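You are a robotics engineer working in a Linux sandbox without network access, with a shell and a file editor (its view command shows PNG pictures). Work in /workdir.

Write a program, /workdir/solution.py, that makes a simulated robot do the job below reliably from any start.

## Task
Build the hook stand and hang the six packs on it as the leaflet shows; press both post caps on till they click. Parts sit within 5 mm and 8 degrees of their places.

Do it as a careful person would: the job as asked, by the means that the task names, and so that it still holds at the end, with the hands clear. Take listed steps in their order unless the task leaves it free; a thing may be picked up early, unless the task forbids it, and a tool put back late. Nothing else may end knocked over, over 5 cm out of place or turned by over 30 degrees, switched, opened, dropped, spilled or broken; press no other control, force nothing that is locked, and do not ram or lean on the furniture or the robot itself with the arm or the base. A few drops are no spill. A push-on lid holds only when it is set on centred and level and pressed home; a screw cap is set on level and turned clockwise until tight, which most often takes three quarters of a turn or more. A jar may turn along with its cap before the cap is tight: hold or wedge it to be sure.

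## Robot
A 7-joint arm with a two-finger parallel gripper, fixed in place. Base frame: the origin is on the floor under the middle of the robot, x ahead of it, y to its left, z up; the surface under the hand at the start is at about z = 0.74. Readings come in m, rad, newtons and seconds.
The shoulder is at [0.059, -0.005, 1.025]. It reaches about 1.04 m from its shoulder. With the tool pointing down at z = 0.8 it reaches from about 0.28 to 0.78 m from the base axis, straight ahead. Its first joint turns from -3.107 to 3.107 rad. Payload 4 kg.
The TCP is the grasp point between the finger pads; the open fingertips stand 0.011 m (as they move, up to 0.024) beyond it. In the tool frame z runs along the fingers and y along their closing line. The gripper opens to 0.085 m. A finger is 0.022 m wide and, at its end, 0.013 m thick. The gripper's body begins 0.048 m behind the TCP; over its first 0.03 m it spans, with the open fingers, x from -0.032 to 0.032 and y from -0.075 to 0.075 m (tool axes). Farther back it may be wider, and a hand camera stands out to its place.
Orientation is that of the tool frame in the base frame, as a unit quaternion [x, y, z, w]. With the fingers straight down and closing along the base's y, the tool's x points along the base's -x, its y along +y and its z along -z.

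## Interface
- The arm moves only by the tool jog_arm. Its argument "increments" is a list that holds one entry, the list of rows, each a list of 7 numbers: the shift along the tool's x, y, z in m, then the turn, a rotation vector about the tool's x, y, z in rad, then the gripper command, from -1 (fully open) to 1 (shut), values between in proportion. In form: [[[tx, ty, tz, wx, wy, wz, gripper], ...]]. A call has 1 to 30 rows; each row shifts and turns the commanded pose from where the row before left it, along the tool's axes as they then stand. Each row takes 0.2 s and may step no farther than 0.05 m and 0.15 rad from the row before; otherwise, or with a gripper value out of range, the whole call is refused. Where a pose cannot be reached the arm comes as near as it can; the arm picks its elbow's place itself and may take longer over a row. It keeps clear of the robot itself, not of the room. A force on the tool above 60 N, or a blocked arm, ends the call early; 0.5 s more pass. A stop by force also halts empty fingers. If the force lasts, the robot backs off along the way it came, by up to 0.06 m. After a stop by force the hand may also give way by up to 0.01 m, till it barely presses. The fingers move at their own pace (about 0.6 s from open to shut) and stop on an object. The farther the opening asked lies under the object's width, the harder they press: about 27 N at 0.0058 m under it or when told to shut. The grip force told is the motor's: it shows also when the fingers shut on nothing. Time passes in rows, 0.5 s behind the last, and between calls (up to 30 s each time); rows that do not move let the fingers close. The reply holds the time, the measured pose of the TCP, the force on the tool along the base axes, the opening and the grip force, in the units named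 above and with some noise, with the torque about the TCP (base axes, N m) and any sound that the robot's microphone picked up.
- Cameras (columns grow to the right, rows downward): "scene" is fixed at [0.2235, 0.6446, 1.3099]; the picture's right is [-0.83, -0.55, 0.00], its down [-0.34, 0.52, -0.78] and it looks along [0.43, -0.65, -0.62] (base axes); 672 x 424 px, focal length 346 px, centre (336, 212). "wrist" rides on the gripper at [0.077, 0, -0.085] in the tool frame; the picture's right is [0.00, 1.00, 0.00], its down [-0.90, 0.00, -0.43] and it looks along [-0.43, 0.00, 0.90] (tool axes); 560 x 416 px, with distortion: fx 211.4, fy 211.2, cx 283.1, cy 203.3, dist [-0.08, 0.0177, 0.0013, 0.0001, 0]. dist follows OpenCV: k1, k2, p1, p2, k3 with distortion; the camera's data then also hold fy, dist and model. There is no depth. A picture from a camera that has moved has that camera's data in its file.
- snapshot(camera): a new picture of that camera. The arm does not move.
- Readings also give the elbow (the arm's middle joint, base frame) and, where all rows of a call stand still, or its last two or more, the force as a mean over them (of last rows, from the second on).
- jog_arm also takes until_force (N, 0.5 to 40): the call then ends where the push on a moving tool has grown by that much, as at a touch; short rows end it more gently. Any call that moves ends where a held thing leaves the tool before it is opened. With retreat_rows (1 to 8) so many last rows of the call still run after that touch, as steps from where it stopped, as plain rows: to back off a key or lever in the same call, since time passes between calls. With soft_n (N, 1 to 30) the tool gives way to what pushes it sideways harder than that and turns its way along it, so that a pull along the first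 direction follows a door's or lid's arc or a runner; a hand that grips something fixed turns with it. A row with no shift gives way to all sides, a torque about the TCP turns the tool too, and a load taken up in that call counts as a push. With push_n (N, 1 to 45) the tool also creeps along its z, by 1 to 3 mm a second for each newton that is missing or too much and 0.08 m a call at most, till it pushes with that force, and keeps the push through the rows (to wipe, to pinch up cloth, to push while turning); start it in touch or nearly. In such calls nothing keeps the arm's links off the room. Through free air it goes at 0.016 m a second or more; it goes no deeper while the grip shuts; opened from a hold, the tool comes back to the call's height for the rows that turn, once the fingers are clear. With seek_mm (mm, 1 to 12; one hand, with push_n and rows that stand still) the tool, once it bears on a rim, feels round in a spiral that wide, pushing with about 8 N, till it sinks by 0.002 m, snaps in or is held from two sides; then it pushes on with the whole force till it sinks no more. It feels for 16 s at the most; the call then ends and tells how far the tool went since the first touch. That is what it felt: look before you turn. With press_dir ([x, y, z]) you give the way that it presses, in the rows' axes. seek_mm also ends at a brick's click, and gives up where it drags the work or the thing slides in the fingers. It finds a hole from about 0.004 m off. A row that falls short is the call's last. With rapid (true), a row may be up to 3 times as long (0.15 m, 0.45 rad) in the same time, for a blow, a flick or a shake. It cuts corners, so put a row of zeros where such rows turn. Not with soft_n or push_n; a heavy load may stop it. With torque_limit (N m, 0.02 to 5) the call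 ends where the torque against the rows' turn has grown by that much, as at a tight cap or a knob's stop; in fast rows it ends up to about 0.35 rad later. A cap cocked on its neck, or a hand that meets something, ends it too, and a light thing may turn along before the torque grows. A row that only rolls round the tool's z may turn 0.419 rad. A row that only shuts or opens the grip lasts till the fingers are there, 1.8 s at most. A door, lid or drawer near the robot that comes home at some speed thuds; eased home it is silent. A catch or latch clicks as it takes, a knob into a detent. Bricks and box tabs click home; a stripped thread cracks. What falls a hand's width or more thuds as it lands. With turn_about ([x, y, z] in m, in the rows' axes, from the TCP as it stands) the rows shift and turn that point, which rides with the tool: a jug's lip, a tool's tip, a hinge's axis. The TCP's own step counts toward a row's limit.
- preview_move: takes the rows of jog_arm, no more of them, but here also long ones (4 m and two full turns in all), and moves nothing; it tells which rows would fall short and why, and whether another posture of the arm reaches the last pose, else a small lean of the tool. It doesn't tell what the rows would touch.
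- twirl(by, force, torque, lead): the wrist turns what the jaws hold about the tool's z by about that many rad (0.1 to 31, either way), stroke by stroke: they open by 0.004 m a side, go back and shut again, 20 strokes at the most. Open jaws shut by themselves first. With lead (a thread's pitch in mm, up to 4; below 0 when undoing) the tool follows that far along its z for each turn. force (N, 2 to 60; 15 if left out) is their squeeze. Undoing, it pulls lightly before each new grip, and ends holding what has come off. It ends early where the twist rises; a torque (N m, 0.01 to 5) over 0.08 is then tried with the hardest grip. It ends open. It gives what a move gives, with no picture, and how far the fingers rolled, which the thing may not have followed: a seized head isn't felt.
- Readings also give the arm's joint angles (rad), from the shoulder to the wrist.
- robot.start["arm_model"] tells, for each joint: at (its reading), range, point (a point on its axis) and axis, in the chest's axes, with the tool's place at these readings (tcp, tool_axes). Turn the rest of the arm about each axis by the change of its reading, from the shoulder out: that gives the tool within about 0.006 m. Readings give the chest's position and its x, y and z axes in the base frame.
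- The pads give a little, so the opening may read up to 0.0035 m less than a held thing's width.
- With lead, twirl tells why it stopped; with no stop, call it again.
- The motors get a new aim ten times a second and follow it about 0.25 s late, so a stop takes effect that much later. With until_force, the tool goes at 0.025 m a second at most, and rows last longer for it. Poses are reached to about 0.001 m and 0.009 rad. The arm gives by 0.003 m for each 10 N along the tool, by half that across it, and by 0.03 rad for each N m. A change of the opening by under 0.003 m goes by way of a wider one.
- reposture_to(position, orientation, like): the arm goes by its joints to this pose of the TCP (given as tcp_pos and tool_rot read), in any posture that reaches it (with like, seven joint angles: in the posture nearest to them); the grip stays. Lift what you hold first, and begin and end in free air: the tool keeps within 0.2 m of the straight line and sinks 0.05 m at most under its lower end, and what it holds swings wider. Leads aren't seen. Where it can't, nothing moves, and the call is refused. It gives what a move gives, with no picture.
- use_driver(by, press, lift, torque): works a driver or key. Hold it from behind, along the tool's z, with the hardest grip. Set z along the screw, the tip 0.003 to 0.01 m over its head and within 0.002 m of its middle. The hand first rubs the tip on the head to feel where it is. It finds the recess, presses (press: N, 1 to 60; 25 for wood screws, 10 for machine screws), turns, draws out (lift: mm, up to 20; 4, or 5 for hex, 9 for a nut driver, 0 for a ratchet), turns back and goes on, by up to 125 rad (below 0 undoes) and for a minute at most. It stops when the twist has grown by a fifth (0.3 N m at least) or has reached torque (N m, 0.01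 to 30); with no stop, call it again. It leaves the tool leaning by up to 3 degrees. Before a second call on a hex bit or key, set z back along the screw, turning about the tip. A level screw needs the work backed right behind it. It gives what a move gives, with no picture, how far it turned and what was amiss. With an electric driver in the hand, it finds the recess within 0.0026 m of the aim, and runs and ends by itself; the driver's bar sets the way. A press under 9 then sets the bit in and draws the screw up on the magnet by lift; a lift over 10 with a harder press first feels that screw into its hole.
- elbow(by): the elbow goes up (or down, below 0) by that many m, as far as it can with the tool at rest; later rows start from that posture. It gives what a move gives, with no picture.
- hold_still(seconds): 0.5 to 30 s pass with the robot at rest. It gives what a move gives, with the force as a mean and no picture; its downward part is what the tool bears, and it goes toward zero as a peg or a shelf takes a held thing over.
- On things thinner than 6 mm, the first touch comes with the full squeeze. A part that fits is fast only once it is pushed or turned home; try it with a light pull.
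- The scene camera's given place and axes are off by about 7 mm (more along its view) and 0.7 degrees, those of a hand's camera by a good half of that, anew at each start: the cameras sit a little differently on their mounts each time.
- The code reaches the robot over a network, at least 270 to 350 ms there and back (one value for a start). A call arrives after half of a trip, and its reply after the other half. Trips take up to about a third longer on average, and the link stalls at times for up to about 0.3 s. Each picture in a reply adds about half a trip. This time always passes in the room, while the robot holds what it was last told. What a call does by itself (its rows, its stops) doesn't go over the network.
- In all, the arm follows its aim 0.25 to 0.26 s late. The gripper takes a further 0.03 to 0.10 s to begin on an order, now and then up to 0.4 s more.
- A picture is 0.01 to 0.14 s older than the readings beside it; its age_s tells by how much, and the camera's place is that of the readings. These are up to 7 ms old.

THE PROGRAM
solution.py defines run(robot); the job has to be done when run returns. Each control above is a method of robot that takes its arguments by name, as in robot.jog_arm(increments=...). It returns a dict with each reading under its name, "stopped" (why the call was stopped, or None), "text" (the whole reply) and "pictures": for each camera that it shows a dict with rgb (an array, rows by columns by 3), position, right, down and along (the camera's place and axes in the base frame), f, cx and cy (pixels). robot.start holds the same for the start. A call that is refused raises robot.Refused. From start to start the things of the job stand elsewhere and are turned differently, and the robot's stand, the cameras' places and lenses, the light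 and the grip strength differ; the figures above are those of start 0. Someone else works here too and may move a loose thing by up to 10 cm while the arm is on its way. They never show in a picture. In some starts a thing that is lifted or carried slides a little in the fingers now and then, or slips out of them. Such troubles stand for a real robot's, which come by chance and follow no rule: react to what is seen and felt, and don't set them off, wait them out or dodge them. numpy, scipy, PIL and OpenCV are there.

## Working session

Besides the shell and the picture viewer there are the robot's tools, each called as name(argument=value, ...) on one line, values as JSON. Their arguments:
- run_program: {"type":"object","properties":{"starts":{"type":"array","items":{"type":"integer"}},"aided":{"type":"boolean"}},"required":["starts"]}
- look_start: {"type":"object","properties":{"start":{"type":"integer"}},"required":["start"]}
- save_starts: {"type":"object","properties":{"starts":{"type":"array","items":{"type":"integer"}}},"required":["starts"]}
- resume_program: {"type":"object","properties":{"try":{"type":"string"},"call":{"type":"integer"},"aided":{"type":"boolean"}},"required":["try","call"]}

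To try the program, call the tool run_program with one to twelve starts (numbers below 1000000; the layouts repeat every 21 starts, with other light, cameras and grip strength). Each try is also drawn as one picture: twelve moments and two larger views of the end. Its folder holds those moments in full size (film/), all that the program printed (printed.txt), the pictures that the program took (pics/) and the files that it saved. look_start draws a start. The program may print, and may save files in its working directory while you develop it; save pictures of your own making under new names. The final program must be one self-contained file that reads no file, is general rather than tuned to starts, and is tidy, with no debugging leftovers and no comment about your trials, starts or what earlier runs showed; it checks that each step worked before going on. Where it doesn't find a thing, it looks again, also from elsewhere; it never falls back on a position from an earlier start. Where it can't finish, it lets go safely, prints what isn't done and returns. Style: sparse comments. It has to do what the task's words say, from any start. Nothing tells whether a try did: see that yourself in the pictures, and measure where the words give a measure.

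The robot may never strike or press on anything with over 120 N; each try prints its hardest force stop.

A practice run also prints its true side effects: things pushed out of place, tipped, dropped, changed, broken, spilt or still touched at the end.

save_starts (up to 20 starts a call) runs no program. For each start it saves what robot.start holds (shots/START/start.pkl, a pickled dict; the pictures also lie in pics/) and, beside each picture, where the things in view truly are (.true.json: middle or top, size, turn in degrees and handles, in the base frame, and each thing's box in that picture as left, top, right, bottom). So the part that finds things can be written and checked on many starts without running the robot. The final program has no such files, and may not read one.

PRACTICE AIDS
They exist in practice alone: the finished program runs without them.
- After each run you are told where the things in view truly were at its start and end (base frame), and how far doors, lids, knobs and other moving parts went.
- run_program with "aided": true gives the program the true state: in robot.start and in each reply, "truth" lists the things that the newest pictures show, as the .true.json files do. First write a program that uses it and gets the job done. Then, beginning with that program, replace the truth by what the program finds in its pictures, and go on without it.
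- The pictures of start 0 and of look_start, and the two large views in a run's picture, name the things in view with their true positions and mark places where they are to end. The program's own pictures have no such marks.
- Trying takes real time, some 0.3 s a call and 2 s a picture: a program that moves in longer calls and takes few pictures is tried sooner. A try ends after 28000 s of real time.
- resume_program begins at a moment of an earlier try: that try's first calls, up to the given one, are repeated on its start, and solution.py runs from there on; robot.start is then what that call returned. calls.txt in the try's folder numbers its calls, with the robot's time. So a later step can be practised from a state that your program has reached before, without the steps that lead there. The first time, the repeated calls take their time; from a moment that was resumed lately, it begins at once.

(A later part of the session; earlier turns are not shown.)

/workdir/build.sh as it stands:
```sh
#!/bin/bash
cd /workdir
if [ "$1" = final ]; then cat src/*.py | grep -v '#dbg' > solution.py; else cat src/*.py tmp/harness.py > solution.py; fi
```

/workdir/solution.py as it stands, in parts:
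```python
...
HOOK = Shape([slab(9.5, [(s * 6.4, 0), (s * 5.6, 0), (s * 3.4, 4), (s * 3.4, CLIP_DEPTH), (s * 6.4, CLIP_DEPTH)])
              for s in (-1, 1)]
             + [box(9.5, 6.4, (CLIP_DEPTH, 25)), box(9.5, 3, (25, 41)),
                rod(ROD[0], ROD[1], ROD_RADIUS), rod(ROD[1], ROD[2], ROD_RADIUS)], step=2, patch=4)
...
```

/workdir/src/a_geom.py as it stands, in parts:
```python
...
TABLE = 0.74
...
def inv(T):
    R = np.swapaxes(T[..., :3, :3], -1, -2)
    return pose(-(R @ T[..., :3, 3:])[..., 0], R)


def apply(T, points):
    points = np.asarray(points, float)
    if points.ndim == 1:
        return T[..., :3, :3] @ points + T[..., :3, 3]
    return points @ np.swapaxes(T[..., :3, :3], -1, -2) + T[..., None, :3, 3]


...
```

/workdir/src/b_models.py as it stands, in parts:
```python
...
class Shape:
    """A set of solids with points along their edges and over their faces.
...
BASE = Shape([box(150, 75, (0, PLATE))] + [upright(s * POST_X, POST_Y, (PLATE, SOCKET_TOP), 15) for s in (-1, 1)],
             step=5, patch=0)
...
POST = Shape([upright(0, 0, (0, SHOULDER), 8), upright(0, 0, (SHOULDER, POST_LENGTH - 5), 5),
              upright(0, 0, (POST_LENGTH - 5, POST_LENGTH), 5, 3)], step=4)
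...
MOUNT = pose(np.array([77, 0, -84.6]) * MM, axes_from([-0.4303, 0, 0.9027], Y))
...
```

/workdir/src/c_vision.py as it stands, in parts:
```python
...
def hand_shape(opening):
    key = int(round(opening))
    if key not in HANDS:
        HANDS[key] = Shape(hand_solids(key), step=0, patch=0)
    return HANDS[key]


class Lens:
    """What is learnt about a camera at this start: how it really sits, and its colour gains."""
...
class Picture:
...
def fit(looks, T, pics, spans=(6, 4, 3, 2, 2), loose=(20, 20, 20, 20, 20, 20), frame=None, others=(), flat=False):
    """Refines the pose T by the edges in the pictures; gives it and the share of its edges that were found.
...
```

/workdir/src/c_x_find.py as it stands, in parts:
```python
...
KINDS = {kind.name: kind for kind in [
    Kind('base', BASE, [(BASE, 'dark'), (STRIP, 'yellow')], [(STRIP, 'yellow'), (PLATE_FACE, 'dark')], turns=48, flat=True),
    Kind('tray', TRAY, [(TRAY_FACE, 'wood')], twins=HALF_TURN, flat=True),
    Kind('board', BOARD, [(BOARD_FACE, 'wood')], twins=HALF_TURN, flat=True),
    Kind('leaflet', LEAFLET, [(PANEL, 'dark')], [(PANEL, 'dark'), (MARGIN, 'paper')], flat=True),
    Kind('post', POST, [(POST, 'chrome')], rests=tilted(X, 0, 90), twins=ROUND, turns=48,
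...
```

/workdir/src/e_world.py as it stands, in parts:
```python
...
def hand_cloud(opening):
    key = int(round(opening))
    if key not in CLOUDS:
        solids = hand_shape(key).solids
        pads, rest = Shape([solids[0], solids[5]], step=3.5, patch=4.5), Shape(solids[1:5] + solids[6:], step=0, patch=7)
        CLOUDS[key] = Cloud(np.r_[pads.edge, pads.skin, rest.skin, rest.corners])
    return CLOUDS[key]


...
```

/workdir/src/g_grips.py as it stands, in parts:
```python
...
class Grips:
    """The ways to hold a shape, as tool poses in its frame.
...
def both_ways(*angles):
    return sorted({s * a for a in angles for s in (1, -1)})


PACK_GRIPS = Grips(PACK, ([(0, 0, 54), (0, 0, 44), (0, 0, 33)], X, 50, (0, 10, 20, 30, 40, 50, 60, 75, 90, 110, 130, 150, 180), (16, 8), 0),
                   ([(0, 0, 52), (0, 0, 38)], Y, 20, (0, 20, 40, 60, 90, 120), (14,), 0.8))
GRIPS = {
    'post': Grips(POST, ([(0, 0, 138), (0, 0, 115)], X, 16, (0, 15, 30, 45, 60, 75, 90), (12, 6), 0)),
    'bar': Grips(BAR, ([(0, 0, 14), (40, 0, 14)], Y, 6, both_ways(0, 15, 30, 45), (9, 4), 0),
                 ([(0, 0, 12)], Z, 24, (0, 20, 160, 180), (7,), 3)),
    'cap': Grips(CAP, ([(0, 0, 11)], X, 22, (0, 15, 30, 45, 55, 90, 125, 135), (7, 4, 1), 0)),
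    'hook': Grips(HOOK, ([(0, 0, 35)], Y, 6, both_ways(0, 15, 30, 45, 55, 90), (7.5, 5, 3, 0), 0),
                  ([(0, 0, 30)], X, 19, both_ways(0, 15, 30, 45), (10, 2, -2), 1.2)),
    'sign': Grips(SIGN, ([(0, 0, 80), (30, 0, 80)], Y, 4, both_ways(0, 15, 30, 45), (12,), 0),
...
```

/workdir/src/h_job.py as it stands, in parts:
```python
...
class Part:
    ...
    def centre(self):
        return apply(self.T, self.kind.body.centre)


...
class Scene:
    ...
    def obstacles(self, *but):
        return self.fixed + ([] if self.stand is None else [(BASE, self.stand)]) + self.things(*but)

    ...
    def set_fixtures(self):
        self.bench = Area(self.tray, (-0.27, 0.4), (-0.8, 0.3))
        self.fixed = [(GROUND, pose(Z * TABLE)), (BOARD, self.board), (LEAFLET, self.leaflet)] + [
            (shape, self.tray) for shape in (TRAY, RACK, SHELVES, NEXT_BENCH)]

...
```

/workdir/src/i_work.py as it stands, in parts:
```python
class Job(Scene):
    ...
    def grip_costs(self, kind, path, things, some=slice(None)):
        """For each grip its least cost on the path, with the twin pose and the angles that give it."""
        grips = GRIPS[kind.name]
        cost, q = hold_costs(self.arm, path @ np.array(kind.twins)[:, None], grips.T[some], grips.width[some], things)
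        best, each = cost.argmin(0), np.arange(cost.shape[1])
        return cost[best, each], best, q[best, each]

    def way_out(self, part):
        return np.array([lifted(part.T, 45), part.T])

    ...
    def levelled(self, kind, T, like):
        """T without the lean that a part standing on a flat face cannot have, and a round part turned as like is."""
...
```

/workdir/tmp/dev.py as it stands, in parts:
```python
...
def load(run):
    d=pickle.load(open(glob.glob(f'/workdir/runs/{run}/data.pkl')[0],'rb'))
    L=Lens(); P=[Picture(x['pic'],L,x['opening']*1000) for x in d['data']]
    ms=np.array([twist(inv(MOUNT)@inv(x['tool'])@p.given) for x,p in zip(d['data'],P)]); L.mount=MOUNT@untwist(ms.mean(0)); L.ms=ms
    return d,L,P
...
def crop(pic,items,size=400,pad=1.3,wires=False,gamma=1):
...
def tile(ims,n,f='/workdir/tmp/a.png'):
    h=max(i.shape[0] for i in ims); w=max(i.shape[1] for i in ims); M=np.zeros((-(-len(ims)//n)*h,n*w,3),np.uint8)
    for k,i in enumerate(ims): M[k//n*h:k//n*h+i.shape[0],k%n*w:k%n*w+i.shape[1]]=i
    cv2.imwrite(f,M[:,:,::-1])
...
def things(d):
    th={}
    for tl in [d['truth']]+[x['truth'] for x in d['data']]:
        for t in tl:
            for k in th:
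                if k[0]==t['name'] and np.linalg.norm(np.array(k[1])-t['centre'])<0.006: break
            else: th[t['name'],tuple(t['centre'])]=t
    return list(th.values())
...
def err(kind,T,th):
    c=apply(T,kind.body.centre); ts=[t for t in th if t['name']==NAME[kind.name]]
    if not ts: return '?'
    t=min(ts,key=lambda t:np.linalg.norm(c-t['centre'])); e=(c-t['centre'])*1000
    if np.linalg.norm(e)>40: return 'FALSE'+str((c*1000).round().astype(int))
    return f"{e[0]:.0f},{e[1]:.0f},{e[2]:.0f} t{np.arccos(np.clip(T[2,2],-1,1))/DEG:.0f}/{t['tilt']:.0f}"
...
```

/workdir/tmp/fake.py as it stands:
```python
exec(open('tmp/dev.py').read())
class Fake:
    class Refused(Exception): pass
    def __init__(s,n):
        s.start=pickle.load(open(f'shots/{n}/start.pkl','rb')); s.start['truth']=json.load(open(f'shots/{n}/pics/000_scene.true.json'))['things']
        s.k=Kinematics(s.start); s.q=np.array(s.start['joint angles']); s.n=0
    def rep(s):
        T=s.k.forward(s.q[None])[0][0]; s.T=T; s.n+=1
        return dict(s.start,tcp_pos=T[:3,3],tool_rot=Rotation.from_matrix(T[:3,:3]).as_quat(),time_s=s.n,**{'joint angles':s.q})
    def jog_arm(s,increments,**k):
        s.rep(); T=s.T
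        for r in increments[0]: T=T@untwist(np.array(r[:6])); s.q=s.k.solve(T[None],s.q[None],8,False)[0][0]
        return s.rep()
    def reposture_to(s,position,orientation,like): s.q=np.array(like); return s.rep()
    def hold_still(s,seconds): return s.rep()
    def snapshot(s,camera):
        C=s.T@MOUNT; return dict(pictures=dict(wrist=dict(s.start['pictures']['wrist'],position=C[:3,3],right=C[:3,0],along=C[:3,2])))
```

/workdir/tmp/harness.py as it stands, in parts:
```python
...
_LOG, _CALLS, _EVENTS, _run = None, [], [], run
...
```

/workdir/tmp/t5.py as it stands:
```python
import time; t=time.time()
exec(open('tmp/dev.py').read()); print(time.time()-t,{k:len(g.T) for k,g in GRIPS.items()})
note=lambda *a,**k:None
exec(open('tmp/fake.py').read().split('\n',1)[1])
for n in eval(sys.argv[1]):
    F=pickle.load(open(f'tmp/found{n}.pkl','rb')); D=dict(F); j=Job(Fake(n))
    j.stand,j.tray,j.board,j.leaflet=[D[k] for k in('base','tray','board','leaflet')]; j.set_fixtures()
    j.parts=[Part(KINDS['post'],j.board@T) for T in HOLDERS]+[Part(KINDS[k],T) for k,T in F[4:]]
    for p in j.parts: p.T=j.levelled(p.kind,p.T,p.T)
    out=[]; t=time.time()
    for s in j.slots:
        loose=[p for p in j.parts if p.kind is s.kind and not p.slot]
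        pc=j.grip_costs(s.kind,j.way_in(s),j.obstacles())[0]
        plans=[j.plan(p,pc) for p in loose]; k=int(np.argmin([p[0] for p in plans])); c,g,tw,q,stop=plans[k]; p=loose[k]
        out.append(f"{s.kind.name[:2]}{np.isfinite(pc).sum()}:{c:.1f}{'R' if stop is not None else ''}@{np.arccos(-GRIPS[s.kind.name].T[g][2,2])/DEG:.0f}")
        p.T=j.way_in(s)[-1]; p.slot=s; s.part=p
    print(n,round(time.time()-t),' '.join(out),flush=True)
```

View /workdir/tmp/a.png

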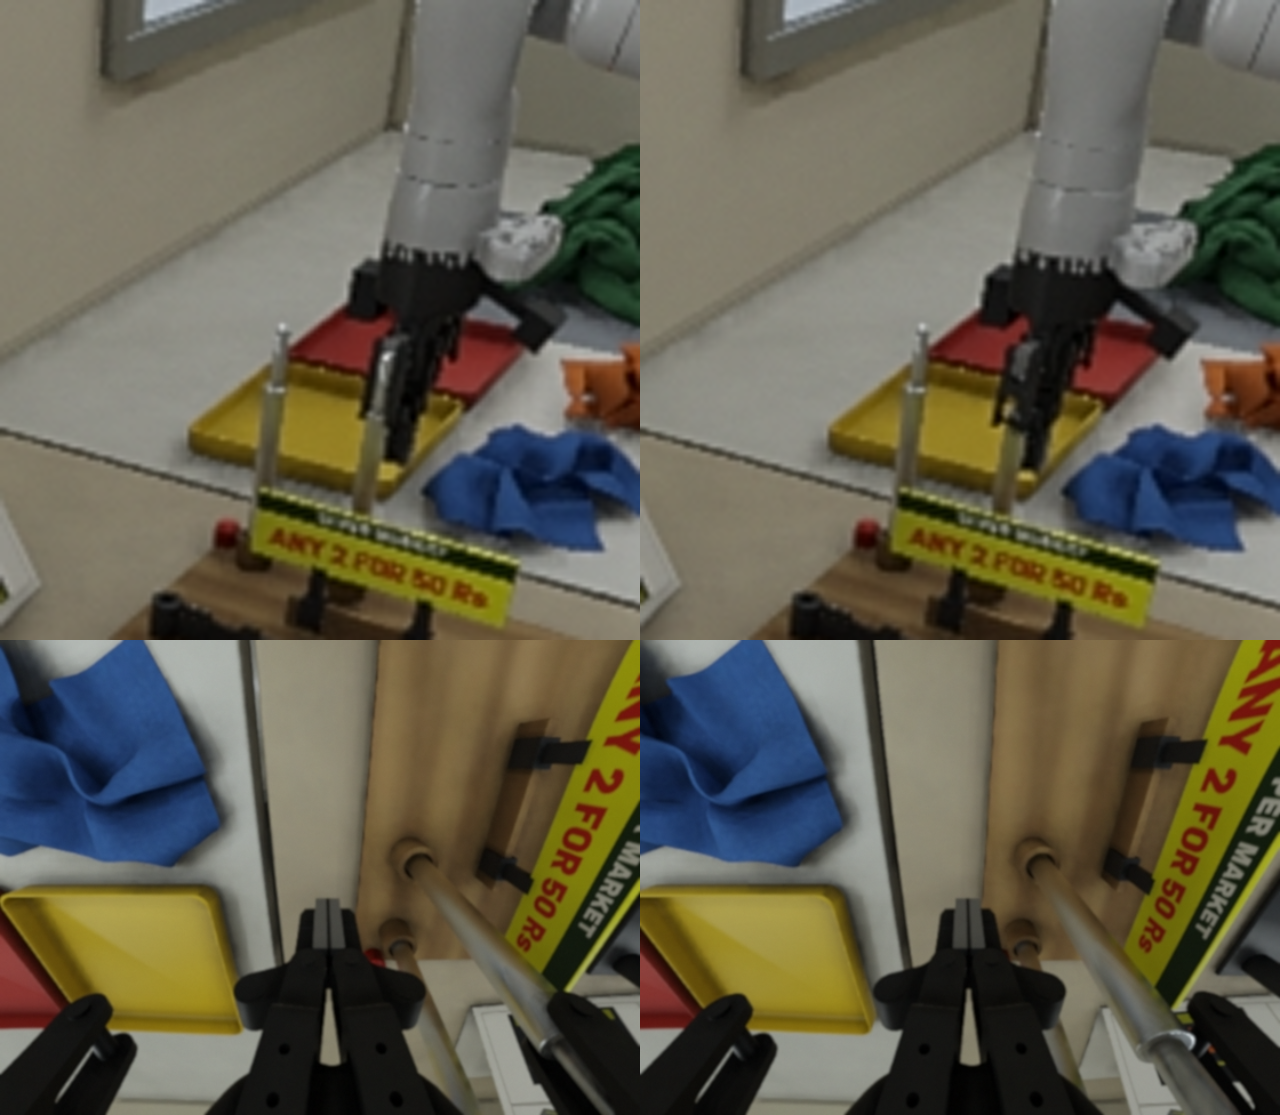

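```bash
cd /workdir && export OMP_NUM_THREADS=1 OPENBLAS_NUM_THREADS=1 && python3 - <<'EOF'
import re
p='src/e_world.py'; s=open(p).read()
s=s.replace("""        solids = hand_shape(key).solids
        pads, rest = Shape([solids[0], solids[5]], step=3.5, patch=4.5), Shape(solids[1:5] + solids[6:], step=0, patch=7)
""","""        solids = hand_shape(key).solids
        pads = Shape([solids[0], solids[5]], step=3.5, patch=4.5)
        rest = Shape(solids[1:3] + solids[6:8] + solids[10:], step=0, patch=7)
""")
open(p,'w').write(s)
EOF
(python3 tmp/t5.py "RUNS[:6]" > tmp/o1.txt 2>&1 &  python3 tmp/t5.py "RUNS[6:]" > tmp/o2.txt 2>&1; wait); cat tmp/o1.txt tmp/o2.txt
```

```text
3.5798277854919434 {'post': 48, 'bar': 50, 'cap': 39, 'hook': 74, 'sign': 27, 'blue': 136, 'orange': 136, 'green': 136}
0 29 po46:0.2@0 po48:0.3@0 ba40:0.8@0 ca19:10.7R@90 ca19:inf@0 ho40:1.3@0 ho38:1.4@0 ho42:4.0@30 bl12:1.1@20 or10:1.7@30 gr24:1.8@30 bl53:3.3@60 or45:1.9@30 gr62:inf@0 si26:0.5@0
1 33 po46:0.2@0 po40:0.2@0 ba50:0.7@0 ca19:1.4@0 ca19:6.2@55 ho40:3.8@45 ho40:5.6R@30 ho41:6.7R@45 bl10:1.1@20 or4:2.3@30 gr2:2.5@30 bl44:0.4@0 or10:5.3R@0 gr5:3.9@30 si27:0.4@0
2 23 po46:0.2@0 po42:0.2@0 ba50:2.0@15 ca19:1.2@15 ca19:5.1@55 ho40:1.4@0 ho40:1.4@0 ho41:inf@45 bl10:1.1@20 or4:2.4@30 gr4:2.4@30 bl35:1.1@0 or14:2.5@30 gr10:3.3@30 si27:0.4@0
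3 31 po46:0.2@0 po48:0.3@0 ba50:0.6@0 ca19:10.3R@90 ca19:11.5R@90 ho38:1.3@0 ho38:1.3@0 ho39:2.3@30 bl10:1.1@20 or6:2.1@30 gr5:5.5R@20 bl36:0.5@0 or19:2.5@30 gr18:inf@0 si27:0.3@0
5 31 po46:0.2@0 po48:0.5@0 ba46:0.8@0 ca19:1.7@30 ca19:11.5R@90 ho34:1.7@0 ho39:1.8@15 ho42:inf@45 bl10:1.3@20 or10:4.8R@0 gr10:1.7@30 bl36:3.4@40 or46:inf@0 gr38:1.8@30 si27:0.5@0
7 40 po46:0.3@0 po42:0.3@0 ba50:0.7@0 ca19:1.4@0 ca19:10.8R@90 ho42:1.4@0 ho39:1.5@0 ho40:1.6@15 bl6:1.5@20 or0:32.4R@0 gr0:32.7R@0 bl10:1.5@0 or0:33.9R@20 gr0:33.1R@0 si27:0.4@0
3.6061041355133057 {'post': 48, 'bar': 50, 'cap': 39, 'hook': 74, 'sign': 27, 'blue': 136, 'orange': 136, 'green': 136}
10 32 po48:0.3@0 po48:0.4@0 ba50:0.6@0 ca19:4.7@55 ca19:10.5R@90 ho42:1.2@0 ho40:1.7@15 ho41:3.7@30 bl7:1.0@20 or5:2.0@30 gr5:1.9@30 bl18:0.4@0 or10:4.1R@0 gr10:2.7@30 si27:0.3@0
14 22 po48:0.2@0 po48:0.3@0 ba50:0.8@0 ca19:1.2@0 ca19:inf@0 ho36:4.2@30 ho39:inf@45 ho42:inf@45 bl7:1.0@20 or8:1.8@30 gr10:1.8@30 bl25:0.3@0 or28:2.2@30 gr40:inf@0 si27:0.5@0
15 30 po46:0.4@15 po46:0.1@0 ba50:1.0@15 ca13:1.2@15 ca19:2.7@0 ho28:2.3@30 ho31:2.5@15 ho38:6.3R@45 bl12:1.0@20 or10:2.0@30 gr16:2.1@30 bl47:3.2@60 or44:inf@0 gr36:2.3@30 si27:0.5@0
17 23 po46:0.2@0 po48:0.4@0 ba42:0.6@0 ca19:1.3@15 ca19:5.5@55 ho40:1.5@0 ho39:1.5@0 ho42:inf@45 bl12:inf@0 or8:1.7@30 gr12:1.7@30 bl48:4.9@60 or52:2.4@30 gr45:1.8@30 si27:0.4@0
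18 33 po46:0.2@0 po40:0.2@0 ba50:2.2@0 ca19:1.9@15 ca19:2.6@30 ho40:1.0@0 ho40:1.2@0 ho41:inf@45 bl8:1.5@20 or4:3.8@30 gr0:32.8R@0 bl38:2.0@30 or10:5.1R@0 gr0:inf@0 si27:0.4@0
20 41 po46:0.4@0 po46:0.5@0 ba50:0.8@0 ca19:10.5R@90 ca19:11.8R@90 ho40:1.4@0 ho40:1.6@15 ho41:3.4@15 bl12:1.1@20 or4:2.9@30 gr4:2.7@30 bl47:0.5@0 or18:5.1R@0 gr7:2.9@30 si27:0.5@0
```

```bash
cd /workdir && export OMP_NUM_THREADS=1 OPENBLAS_NUM_THREADS=1 && cat > tmp/t7.py <<'EOF'
exec(open('tmp/dev.py').read())
note=lambda *a,**k:None
exec(open('tmp/fake.py').read().split('\n',1)[1])
SN={id(v):k for k,v in list(globals().items()) if isinstance(v,Shape)}
for n in eval(sys.argv[1]):
    F=pickle.load(open(f'tmp/found{n}.pkl','rb')); D=dict(F); j=Job(Fake(n))
    th=things(pickle.load(open(f'runs/007_start{n}/data.pkl','rb')))
    j.stand,j.tray,j.board,j.leaflet=[D[k] for k in('base','tray','board','leaflet')]; j.set_fixtures()
    j.parts=[Part(KINDS[k],T) for k,T in F[4:]]
    for p in j.parts: p.T=j.levelled(p.kind,p.T,p.T)
    for p in j.parts:
        if p.kind.name in('sign','bar'): continue
        fixed=j.fixed+[(BASE,j.stand)]
        c=j.grip_costs(p.kind,j.way_out(p),j.obstacles(p))[0]
        if np.isfinite(c).sum()>1: continue
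        res=[np.isfinite(j.grip_costs(p.kind,j.way_out(p),t)[0]).sum() for t in (fixed,fixed[:1],[])]
        blockers=[SN.get(id(s),'?') for i,(s,T) in enumerate(j.obstacles(p)) if np.isfinite(j.grip_costs(p.kind,j.way_out(p),[x for k,x in enumerate(j.obstacles(p)) if k!=i])[0]).sum()>np.isfinite(c).sum()]
        print(n,p.kind.name,(apply(inv(j.tray),p.centre)*1000).round(),'r%.2f'%np.hypot(*p.centre[:2]),'err',err(p.kind,p.T,th),'low %.1f'%((apply(p.T,p.kind.body.corners)[:,2].min()-TABLE)*1000),np.isfinite(c).sum(),res,blockers,flush=True)
EOF
(python3 tmp/t7.py "RUNS[:6]" > tmp/o1.txt 2>&1 &  python3 tmp/t7.py "RUNS[6:]" > tmp/o2.txt 2>&1; wait); cat tmp/o1.txt tmp/o2.txt | sed 's/np.int64//g'
```

```text
0 green [275. -63.  50.] r0.82 err 1,-1,1 t0/0 low 0.9 0 [(0), (11), (16)] ['LEAFLET']
0 cap [ 130. -685.   11.] r0.69 err 2,-2,-7 t101/0 low -1.1 0 [(0), (6), (33)] ['BOARD']
2 hook [220.  24.   6.] r0.81 err -1,-2,-0 t90/90 low -1.3 0 [(0), (0), (0)] []
3 green [  40. -172.   20.] r0.61 err 0,-1,0 t81/80 low -0.1 0 [(0), (39), (106)] ['BASE']
3 cap [-229. -555.   11.] r0.44 err -0,-1,1 t82/0 low -1.6 1 [(1), (4), (33)] ['GROUND', 'BOARD']
5 orange [265.  -1.  52.] r0.93 err 10,1,3 t23/0 low 2.7 0 [(0), (0), (4)] []
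5 cap [ 146. -544.   14.] r0.75 err 1,-2,-4 t91/0 low 2.7 1 [(1), (12), (33)] ['BOARD']
5 hook [123. 142.  16.] r0.88 err 1,1,-3 t11/4 low -5.1 0 [(0), (6), (6)] ['RACK']
7 cap [-141. -709.   12.] r0.44 err 1,0,2 t88/0 low 0.2 1 [(1), (8), (34)] ['GROUND', 'BOARD']
14 green [216. 139.   9.] r0.91 err 2,-1,-1 t93/90 low -3.2 0 [(0), (0), (26)] ['GROUND']
14 cap [  38. -544.   15.] r0.60 err 1,-3,-3 t82/0 low 2.9 0 [(2), (23), (39)] ['BOARD', 'SIGN']
14 hook [-80. -71.  20.] r0.55 err -0,-1,-2 t83/83 low 10.5 0 [(0), (0), (0)] []
14 hook [  33. -131.   11.] r0.62 err 2,-2,1 t92/90 low -1.5 0 [(0), (0), (32)] []
15 hook [242.  90.  17.] r0.96 err 1,-1,-1 t5/4 low -0.1 1 [(1), (2), (2)] ['TRAY']
17 blue [208. -17.  42.] r0.80 err -0,0,1 t45/46 low -0.4 0 [(8), (42), (64)] ['PACK']
17 blue [208. -17.  43.] r0.80 err -1,-0,1 t45/46 low 0.2 0 [(10), (42), (64)] ['PACK']
17 hook [ -8. -45.  15.] r0.60 err 1,-0,-0 t88/93 low 7.5 0 [(0), (2), (14)] ['TRAY']
18 green [-124.  194.   18.] r0.68 err 2,1,2 t89/83 low 6.3 0 [(1), (20), (50)] ['GROUND', 'RACK', 'PACK']
18 hook [-66. 160.  22.] r0.68 err FALSE[369 573 762] low 4.7 0 [(0), (44), (44)] ['RACK']
20 cap [ 164. -699.   10.] r0.66 err -2,0,-1 t89/90 low -1.7 1 [(1), (2), (39)] ['GROUND', 'BOARD']
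```

```bash
cd /workdir && python3 - <<'EOF'
p='src/g_grips.py'; s=open(p).read()
s=s.replace("""    'hook': Grips(HOOK, ([(0, 0, 35)], Y, 6, both_ways(0, 15, 30, 45, 55, 90), (7.5, 5, 3, 0), 0),
                  ([(0, 0, 30)], X, 19, both_ways(0, 15, 30, 45), (10, 2, -2), 1.2)),""",
"""    'hook': Grips(HOOK, ([(0, 0, 22), (0, 0, 25)], Y, 12.8, both_ways(0, 15, 30, 45, 60, 75, 90), (7, 3), 0),
                  ([(0, 0, 30)], X, 19, both_ways(0, 15, 30, 45), (10, 2, -2), 1.2)),""")
s=s.replace("([(0, 0, 54), (0, 0, 44), (0, 0, 33)], X, 50, (0, 10, 20, 30, 40, 50, 60, 75, 90, 110, 130, 150, 180), (16, 8), 0)",
"([(0, 0, 56), (0, 0, 44), (0, 0, 33)], X, 50, (0, 10, 20, 25, 30, 35, 40, 50, 60, 75, 90, 110, 130, 150, 180), (14, 6), 0)")
open(p,'w').write(s)
EOF
./build.sh; python3 -c "
import solution as s; print({k:len(g.T) for k,g in s.GRIPS.items()})"
```

```text
{'post': 48, 'bar': 50, 'cap': 39, 'hook': 122, 'sign': 27, 'blue': 167, 'orange': 167, 'green': 167}
```

run_program(starts=[21,1,10,15], aided=true)

```text
start 21: the program ran to its end; ended at 1166 s after 539 calls; force stops 0; side effects: none; picture: runs/009_start21/film.png
truly, at the start (base frame, m): hook stand base middle [0.509, 0.039, 0.763], turned 177.0 degrees; notched bar middle [0.465, -0.153, 0.763], turned -1.0 degrees; stand post middle [0.502, -0.286, 0.845], turned -91.0 degrees; stand post middle [0.582, -0.288, 0.845], turned -91.0 degrees; display hook middle [0.726, 0.488, 0.758], turned 107.0 degrees; rim block pack middle [0.685, 0.266, 0.78], turned 92.0 degrees; rim block pack middle [0.418, 0.171, 0.789], turned 119.0 degrees; display hook middle [0.495, 0.479, 0.765], turned -158.0 degrees; drain powder pack middle [0.559, 0.205, 0.789], turned 77.0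 degrees; drain powder pack middle [0.496, 0.189, 0.789], turned -137.0 degrees; display hook middle [0.534, 0.321, 0.766], turned -112.0 degrees; camphor tablet pack middle [0.349, 0.203, 0.789], turned 110.0 degrees; camphor tablet pack middle [0.76, 0.315, 0.789], turned -140.0 degrees; header sign middle [0.463, -0.218, 0.801], turned -1.0 degrees; post cap middle [0.614, -0.306, 0.758], turned 6.0 degrees; post cap middle [0.385, -0.079, 0.75], turned 172.0 degrees
truly, at the end (base frame, m): hook stand base middle [0.509, 0.039, 0.763], turned 177.0 degrees; notched bar middle [0.526, -0.176, 0.763], turned 7.0 degrees; stand post middle [0.582, -0.302, 0.845], turned -74.0 degrees; stand post middle [0.669, -0.288, 0.845], turned -78.0 degrees; display hook middle [0.726, 0.488, 0.758], turned 107.0 degrees; rim block pack middle [0.685, 0.266, 0.78], turned 92.0 degrees; rim block pack middle [0.418, 0.171, 0.789], turned 119.0 degrees; display hook middle [0.495, 0.479, 0.765], turned -158.0 degrees; drain powder pack middle [0.559, 0.205, 0.789], turned 77.0 degrees; drain powder pack middle [0.496, 0.189, 0.789], turned -137.0 degrees; display hook middle [0.534, 0.321, 0.766], turned -112.0 degrees; camphor tablet pack middle [0.349, 0.203, 0.789], turned 110.0 degrees; header sign middle [0.533, -0.24, 0.801], turned 7.0 degrees; post cap middle [0.694, -0.307, 0.758], turned 14.0 degrees; post cap middle [0.385, -0.079, 0.75], turned 172.0 degrees; shelf divider middle [0.51, 0.597, 0.775], turned 0.0 degrees
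not done: the part is nowhere to be seen

start 1: the program ran to its end; ended at 1369 s after 594 calls; force stops 2, the hardest at 60 N; side effects: none; picture: runs/009_start1/film.png
truly, at the start (base frame, m): hook stand base middle [0.52, 0.111, 0.763], turned -93.0 degrees; notched bar middle [0.494, -0.103, 0.763], turned -3.0 degrees; stand post middle [0.526, -0.237, 0.845], turned -93.0 degrees; stand post middle [0.606, -0.242, 0.845], turned -93.0 degrees; display hook middle [0.271, 0.396, 0.746], turned -99.0 degrees; rim block pack middle [0.452, 0.296, 0.789], turned 180.0 degrees; rim block pack middle [0.461, 0.47, 0.797], turned 96.0 degrees; display hook middle [0.631, 0.268, 0.761], turned -176.0 degrees; drain powder pack middle [0.33, 0.086, 0.789], turned -111.0 degrees; drain powder pack middle [0.333, 0.195, 0.789], turned 154.0 degrees; display hook middle [0.635, 0.554, 0.761], turned 110.0 degrees; camphor tablet pack middle [0.419, 0.576, 0.789], turned -24.0 degrees; camphor tablet pack middle [0.306, 0.556, 0.789], turned 80.0 degrees; header sign middle [0.49, -0.168, 0.801], turned -3.0 degrees; post cap middle [0.39, 0.019, 0.75], turned 179.0 degrees; post cap middle [0.347, -0.32, 0.75], turned 168.0 degrees
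truly, at the end (base frame, m): hook stand base middle [0.514, 0.124, 0.763], turned -96.0 degrees; notched bar middle [0.473, -0.122, 0.763], turned -17.0 degrees; stand post middle [0.473, -0.261, 0.845], turned -111.0 degrees; stand post middle [0.546, -0.291, 0.845], turned -130.0 degrees; display hook middle [0.271, 0.396, 0.746], turned -99.0 degrees; rim block pack middle [0.452, 0.296, 0.789], turned 180.0 degrees; rim block pack middle [0.461, 0.47, 0.797], turned 96.0 degrees; display hook middle [0.631, 0.268, 0.761], turned -176.0 degrees; drain powder pack middle [0.33, 0.086, 0.789], turned -111.0 degrees; drain powder pack middle [0.333, 0.195, 0.789], turned 154.0 degrees; display hook middle [0.635, 0.554, 0.761], turned 110.0 degrees; camphor tablet pack middle [0.419, 0.576, 0.789], turned -24.0 degrees; camphor tablet pack middle [0.306, 0.556, 0.789], turned 80.0 degrees; header sign middle [0.444, -0.183, 0.801], turned -17.0 degrees; post cap middle [0.39, 0.019, 0.75], turned 179.0 degrees; post cap middle [0.346, -0.322, 0.75], turned 168.0 degrees
not done: the part is nowhere to be seen

start 10: the program ran to its end; ended at 1316 s after 612 calls; force stops 0; side effects: none; picture: runs/009_start10/film.png
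truly, at the start (base frame, m): hook stand base middle [0.457, 0.009, 0.763], turned 95.0 degrees; notched bar middle [0.535, -0.195, 0.763], turned 0.0 degrees; stand post middle [0.575, -0.327, 0.845], turned -90.0 degrees; stand post middle [0.655, -0.327, 0.845], turned -90.0 degrees; display hook middle [0.434, 0.268, 0.761], turned -68.0 degrees; rim block pack middle [0.531, 0.374, 0.797], turned -97.0 degrees; rim block pack middle [0.646, 0.158, 0.789], turned 70.0 degrees; display hook middle [0.58, 0.319, 0.766], turned -1.0 degrees; drain powder pack middle [0.637, 0.02, 0.789], turned 113.0 degrees; drain powder pack middle [0.337, 0.302, 0.789], turned 96.0 degrees; display hook middle [0.739, 0.313, 0.758], turned -5.0 degrees; camphor tablet pack middle [0.56, 0.23, 0.797], turned 126.0 degrees; camphor tablet pack middle [0.356, 0.502, 0.789], turned -72.0 degrees; header sign middle [0.535, -0.26, 0.801], turned 0.0 degrees; post cap middle [0.651, -0.09, 0.75], turned -172.0 degrees; post cap middle [0.47, -0.401, 0.75], turned -148.0 degrees
truly, at the end (base frame, m): hook stand base middle [0.457, 0.009, 0.763], turned 95.0 degrees; notched bar middle [0.587, -0.143, 0.763], turned 33.0 degrees; stand post middle [0.692, -0.233, 0.845], turned -62.0 degrees; stand post middle [0.763, -0.185, 0.845], turned -51.0 degrees; display hook middle [0.434, 0.268, 0.761], turned -68.0 degrees; rim block pack middle [0.531, 0.374, 0.797], turned -97.0 degrees; rim block pack middle [0.646, 0.158, 0.789], turned 70.0 degrees; display hook middle [0.58, 0.319, 0.766], turned -1.0 degrees; drain powder pack middle [0.637, 0.02, 0.789], turned 113.0 degrees; drain powder pack middle [0.337, 0.302, 0.789], turned 96.0 degrees; display hook middle [0.739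, 0.313, 0.758], turned -5.0 degrees; camphor tablet pack middle [0.56, 0.23, 0.797], turned 126.0 degrees; camphor tablet pack middle [0.356, 0.502, 0.789], turned -72.0 degrees; header sign middle [0.621, -0.199, 0.801], turned 32.0 degrees; post cap middle [0.646, -0.058, 0.75], turned -145.0 degrees; post cap middle [0.47, -0.401, 0.75], turned -148.0 degrees
not done: the part is nowhere to be seen

start 15: the program ran to its end; ended at 45 s after 19 calls; force stops 0; side effects: none; picture: runs/009_start15/film.png
truly, at the start (base frame, m): hook stand base middle [0.615, 0.187, 0.763], turned -98.0 degrees; notched bar middle [0.385, -0.034, 0.763], turned 101.0 degrees; stand post middle [0.575, -0.177, 0.845], turned -90.0 degrees; stand post middle [0.655, -0.177, 0.845], turned -90.0 degrees; display hook middle [0.749, 0.467, 0.758], turned 173.0 degrees; rim block pack middle [0.543, 0.424, 0.797], turned -157.0 degrees; rim block pack middle [0.439, 0.637, 0.779], turned -25.0 degrees; display hook middle [0.777, 0.567, 0.758], turned 55.0 degrees; drain powder pack middle [0.477, 0.171, 0.789], turned 6.0 degrees; drain powder pack middle [0.319, 0.431, 0.75], turned 31.0 degrees; display hook middle [0.582, 0.545, 0.766], turned 105.0 degrees; camphor tablet pack middle [0.613, 0.394, 0.797], turned -67.0 degrees; camphor tablet pack middle [0.437, 0.26, 0.789], turned -93.0 degrees; header sign middle [0.535, -0.11, 0.801], turned 0.0 degrees; post cap middle [0.715, -0.128, 0.75], turned 146.0 degrees; post cap middle [0.531, -0.184, 0.758], turned -92.0 degrees
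truly, at the end (base frame, m): hook stand base middle [0.615, 0.187, 0.763], turned -98.0 degrees; notched bar middle [0.385, -0.034, 0.763], turned 101.0 degrees; stand post middle [0.575, -0.177, 0.845], turned -90.0 degrees; stand post middle [0.655, -0.177, 0.845], turned -90.0 degrees; display hook middle [0.749, 0.467, 0.758], turned 173.0 degrees; rim block pack middle [0.543, 0.424, 0.797], turned -157.0 degrees; rim block pack middle [0.439, 0.637, 0.779], turned -25.0 degrees; display hook middle [0.777, 0.567, 0.758], turned 55.0 degrees; drain powder pack middle [0.477, 0.171, 0.789], turned 6.0 degrees; drain powder pack middle [0.319, 0.431, 0.75], turned 31.0 degrees; display hook middle [0.582, 0.545, 0.766], turned 105.0 degrees; camphor tablet pack middle [0.613, 0.394, 0.797], turned -67.0 degrees; camphor tablet pack middle [0.437, 0.26, 0.789], turned -93.0 degrees; header sign middle [0.535, -0.11, 0.801], turned 0.0 degrees; post cap middle [0.715, -0.128, 0.75], turned 146.0 degrees; post cap middle [0.531, -0.184, 0.758], turned -92.0 degrees
not done: the base is nowhere to be seen
```

```bash
cd /workdir; for n in 21 1 10 15; do echo == $n; grep -v candidate runs/009_start$n/log.txt | cut -c1-200 | head -34; done
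```

```text
== 21
4 0s c4 base 0.83 
13 0s c6 fixtures 0.41 0.67 
17 29s c7 no view [0.316 -0.222 0.740] 
51 0s c14 sign 0.66 
51 0s c18 blue 0.69 0.64 0.00 
51 0s c21 green 0.65 0.64 0.06 0.01 
51 0s c25 orange 0.75 0.71 0.00 0.00 
51 0s c27 cap 0.70 0.63 0.00 
51 0s c30 bar 0.79 0.17 
51 0s c36 hook 0.60 0.54 0.50 0.32 0.23 0.17 0.11 0.00 
51 0s c36 survey 
51 0s c36 --- a post 
59 0s c44 inspect post 0.00 0.00  <err 0.0,-1.3,-0.4 t0/0>
68 0s c48 inspect post 0.00 0.00  <err 0.1,-1.1,-0.2 t0/0>
94 0s c56 inspect post 0.00 0.00  <err -83.7,77.4,2.5 t13/0>
101 0s c57 inspect post 0.00 0.00  <err -71.0,157.7,10.8 t13/0>
115 0s c61 inspect post 0.00 0.24  <err 39.8,335.0,-86.4 t91/5>
148 0s c70 inspect post 0.00 0.00  <err -98.2,513.3,5.2 t29/0>
175 0s c78 inspect post 0.00 0.09  <err 65.5,408.5,-6.7 t6/5>
190 0s c82 inspect post 0.00 0.09  <err 47.3,371.4,2.2 t10/5>
197 0s c83 inspect post 0.20 0.15  <err 33.5,466.1,-87.8 t89/5>
222 0s c90 TROUBLE the part is nowhere to be seen None 
222 0s c90 --- a post 
236 0s c93 inspect post 0.00 0.00  <err -54.8,176.2,-0.1 t16/0>
306 0s c113 inspect post 0.00 0.19  <err -37.9,399.2,-89.0 t91/0>
325 0s c119 inspect post 0.00 0.19  <err -100.3,398.6,-85.3 t90/0>
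340 0s c123 inspect post 0.00 0.07  <err -155.2,846.9,-85.9 t87/5>
348 0s c124 inspect post 0.00 0.10  <err -169.3,847.1,-5.0 t9/5>
363 0s c127 inspect post 0.00 0.06  <err -163.8,849.1,-88.6 t92/5>
370 0s c129 TROUBLE the part is nowhere to be seen None 
370 0s c129 --- a post 
384 0s c132 inspect post 0.00 0.00  <err -53.2,176.9,-3.4 t11/0>
390 0s c134 inspect post 0.04 0.12  <err -70.6,66.4,-2.4 t3/0>
460 0s c159 inspect post 0.00 0.21  <err -65.6,400.3,-94.5 t91/0>
== 1
4 0s c5 base 0.48 
13 0s c7 fixtures 0.38 0.68 
17 29s c7 no view [0.315 -0.170 0.740] 
50 0s c16 sign 0.47 
50 0s c18 blue 0.64 0.59 0.00 0.00 
50 0s c22 green 0.65 0.64 0.01 0.00 
50 0s c25 orange 0.65 0.63 0.01 0.00 
50 0s c27 cap 0.68 0.65 0.00 0.00 
50 0s c29 bar 0.66 0.07 
50 0s c35 hook 0.73 0.58 0.43 0.30 0.18 0.14 
50 0s c35 survey 
50 0s c35 --- a post 
58 0s c44 inspect post 0.00 0.00  <err -0.3,-1.1,-0.4 t0/0>
67 0s c47 inspect post 0.00 0.11  <err -4.6,-39.4,-6.8 t10/0>
81 0s c50 inspect post 0.00 0.12  <err -68.2,314.3,-81.8 t93/6>
88 0s c52 inspect post 0.00 0.00  <err -122.2,252.4,0.8 t10/6>
120 0s c61 inspect post 0.00 0.14  <err -142.5,252.1,-90.1 t90/5>
140 0s c66 inspect post 0.09 0.11  <err -145.0,239.4,-95.9 t89/5>
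166 0s c73 inspect post 0.09 0.16  <err -142.1,260.2,-91.8 t91/5>
209 0s c87 inspect post 0.00 0.00  <err -303.5,613.2,-92.5 t92/5>
217 0s c88 inspect post 0.18 0.18  <err -136.7,813.6,-82.2 t97/5>
217 0s c88 TROUBLE the part is nowhere to be seen None 
217 0s c88 --- a post 
232 0s c91 inspect post 0.00 0.20  <err -59.6,78.6,-4.6 t10/5>
240 0s c92 inspect post 0.00 0.19  <err -148.3,216.9,-99.1 t93/5>
247 575s c94 no view [0.508 -0.115 0.762] 
250 0s c95 inspect post 0.00 0.17  <err -19.1,-29.0,-151.1 t98/43>
251 581s c95 no view [0.504 -0.303 0.740] 
262 0s c98 inspect post 0.00 0.00  <err 15.8,71.5,-74.0 t83/0>
281 0s c103 inspect post 0.01 0.12  <err -41.7,216.6,-8.0 t9/0>
301 0s c109 inspect post 0.08 0.27  <err -35.2,290.5,-92.1 t95/0>
321 0s c115 inspect post 0.00 0.09  <err -30.4,279.4,-90.7 t88/0>
335 0s c119 inspect post 0.08 0.13  <err -38.5,305.9,-94.3 t95/0>
374 0s c131 inspect post 0.05 0.26  <err -51.0,801.1,-8.0 t4/0>
== 10
4 0s c5 base 0.81 
22 0s c8 fixtures 0.68 0.43 
58 0s c17 sign 0.60 
58 0s c21 blue 0.57 0.55 0.00 
58 0s c25 green 0.62 0.50 0.05 0.00 
58 0s c29 orange 0.66 0.57 0.03 0.00 
58 0s c30 cap 0.55 0.44 0.12 0.00 
58 0s c33 bar 0.68 0.15 0.00 
58 0s c39 hook 0.64 0.63 0.61 0.18 0.16 0.10 0.07 0.00 
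58 0s c39 survey 
58 0s c39 --- a post 
66 0s c47 inspect post 0.00 0.00  <err 0.2,-0.3,-1.0 t0/0>
75 0s c50 inspect post 0.00 0.00  <err 0.1,0.5,-0.3 t0/0>
89 0s c53 inspect post 0.00 0.00  <err -164.0,-57.0,-61.7 t101/0>
96 0s c54 inspect post 0.13 0.12  <err 49.0,-140.5,-103.2 t91/0>
108 0s c58 inspect post 0.10 0.14  <err 40.4,-142.5,-103.0 t91/1>
128 0s c63 inspect post 0.00 0.00  <err -106.9,185.0,-11.0 t10/6>
160 0s c71 inspect post 0.00 0.00  <err -99.9,372.5,-5.6 t23/6>
168 0s c72 inspect post 0.00 0.00  <err -141.6,481.3,2.7 t6/5>
181 0s c75 inspect post 0.00 0.00  <err -144.0,469.3,5.2 t5/5>
195 0s c78 inspect post 0.00 0.00  <err -103.7,474.7,7.1 t15/6>
222 0s c85 inspect post 0.00 0.14  <err -124.3,315.1,-86.6 t87/6>
243 0s c90 inspect post 0.00 0.03  <err -168.3,785.1,-88.7 t90/5>
256 0s c92 inspect post 0.00 0.00  <err -317.1,604.2,-94.8 t97/6>
256 0s c92 TROUBLE the part is nowhere to be seen None 
256 0s c92 --- a post 
270 0s c95 inspect post 0.04 0.19  <err 63.0,-199.9,-98.2 t89/6>
282 0s c98 inspect post 0.11 0.11  <err 55.1,-199.0,-101.7 t93/6>
302 0s c103 inspect post 0.00 0.00  <err -110.9,200.1,-2.5 t6/6>
326 0s c112 inspect post 0.00 0.09  <err -123.5,273.7,-9.3 t3/6>
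340 0s c115 inspect post 0.00 0.00  <err -146.1,477.4,1.8 t7/0>
346 0s c116 inspect post 0.00 0.11  <err -127.0,319.5,-87.8 t97/6>
359 0s c120 inspect post 0.00 0.00  <err -145.6,472.8,5.5 t5/0>
375 0s c123 inspect post 0.00 0.00  <err -182.4,460.7,-0.1 t17/0>
== 15
4 0s c4 base 0.00 
7 0s c5 base 0.09 
10 0s c6 base 0.08 
13 0s c6 base 0.05 
16 0s c7 base 0.07 
19 0s c8 base 0.08 
19 0s c8 end 
```

View /workdir/runs/009_start21/film.png

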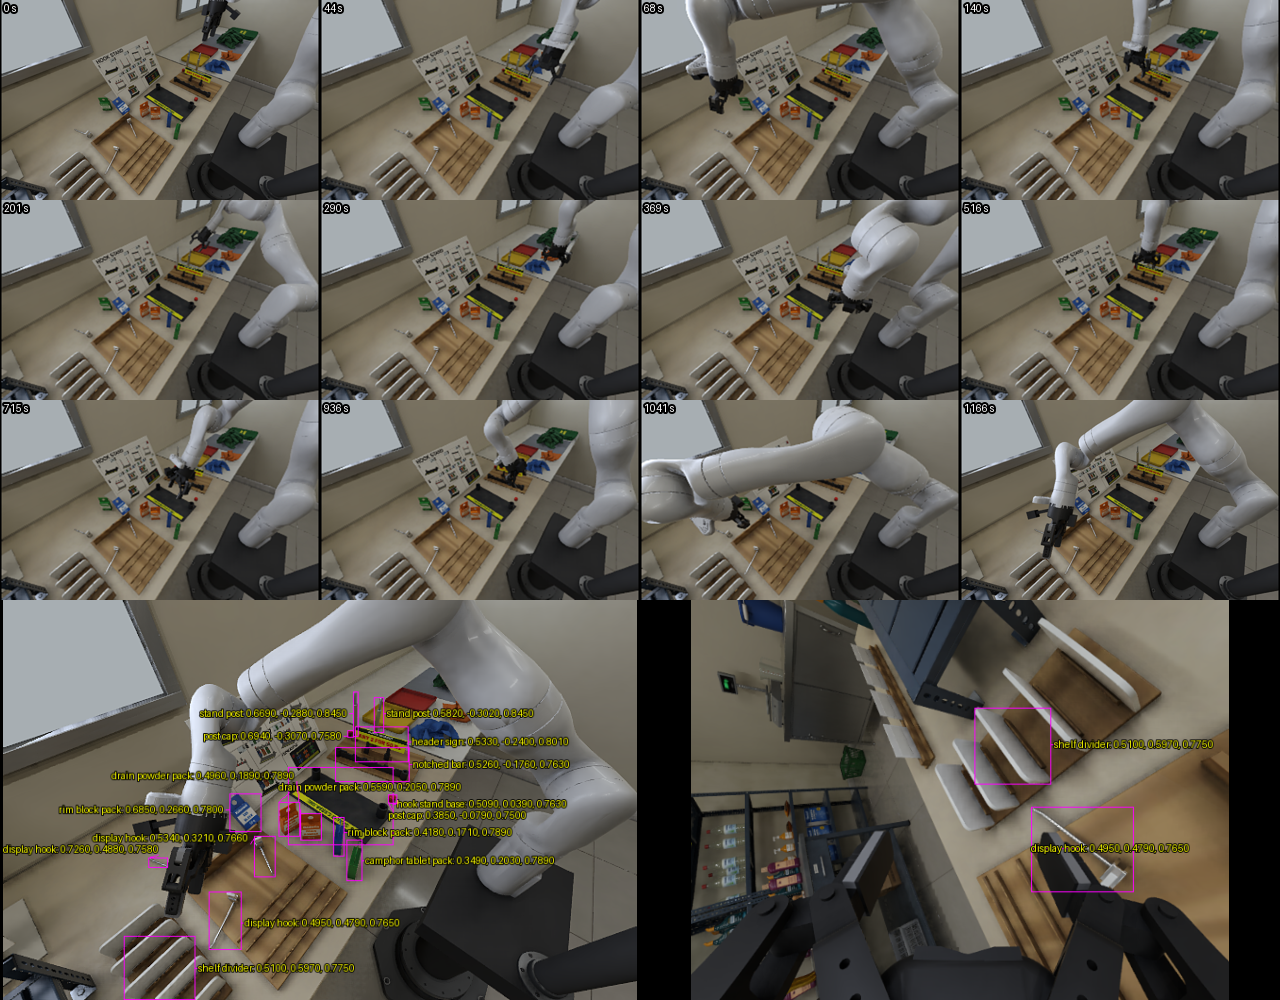

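```bash
cd /workdir && export OMP_NUM_THREADS=1 OPENBLAS_NUM_THREADS=1 && cat >> tmp/dev.py <<'EOF'
note=lambda *a,**k:None
class Rec:
    def __init__(s,run):
        s.d=pickle.load(open(glob.glob(f'/workdir/runs/{run}/rec.pkl')[-1],'rb')); s.calls,s.events=s.d['calls'],s.d['events']
        s.snaps=[k+1 for k,c in enumerate(s.calls) if c[0]=='snapshot']; s.L=Lens(MOUNT); s.cache={}
        e=s.events[-1]; s.L.fix,s.L.gain=e['fix'],e['gain']
    def pic(s,k):
        if k not in s.cache:
            r=s.calls[k-1][2]; p=dict(list(r['pictures'].values())[0]); p['rgb']=cv2.imdecode(p['rgb'],1)
            s.cache[k]=Picture(p,s.L,s.calls[k-2][2].get('opening',.085)*1000); s.cache[k].truth=r.get('truth'); s.cache[k].k=k
        return s.cache[k]
    def before(s,call,n): return [s.pic(k) for k in s.snaps if k<=call][-n:]
    def ev(s,what,name=None): return [e for e in s.events if e['what']==what and (name is None or e['part'] and e['part'][0]==name)]
    def th(s,pics=None): return things(dict(truth=[],data=[dict(truth=p.truth or []) for p in pics or [s.pic(k) for k in s.snaps[:16]]]))
def col(p): return np.clip(p.raw*p.lens.gain,0,255).astype(np.uint8)
EOF
sed -i 's/last.get(.time_s.,0):.0f}s/_now():.0f}s/' tmp/harness.py && cat >> tmp/harness.py <<'EOF'
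def _now(): return max([c[2].get('time_s',0) for c in _CALLS[-3:]]+[0])
EOF
cat > tmp/t8.py <<'EOF'
exec(open('tmp/dev.py').read())
ims=[]
for n in (21,1,10):
    R=Rec(f'009_start{n}'); e=R.ev('inspect','post')[0]
    for p in R.before(e['call'],2): ims.append(crop(p,[(POST,e['part'][1])],420,1.15))
    print(fit(KINDS['post'].edges,e['part'][1],R.before(e['call'],2),(4,3,2,2),(6,6,6,10,10,10))[1])
R=Rec('009_start15'); print(R.L.gain)
ims+=[cv2.resize(col(R.pic(k)),(420,312)) for k in R.snaps[:3]]
tile(ims,3)
EOF
python3 tmp/t8.py
```

```text
0.7496127763402354
0.7572636076301353
0.6180911323653009
[1.611 1.603 1.617]
```

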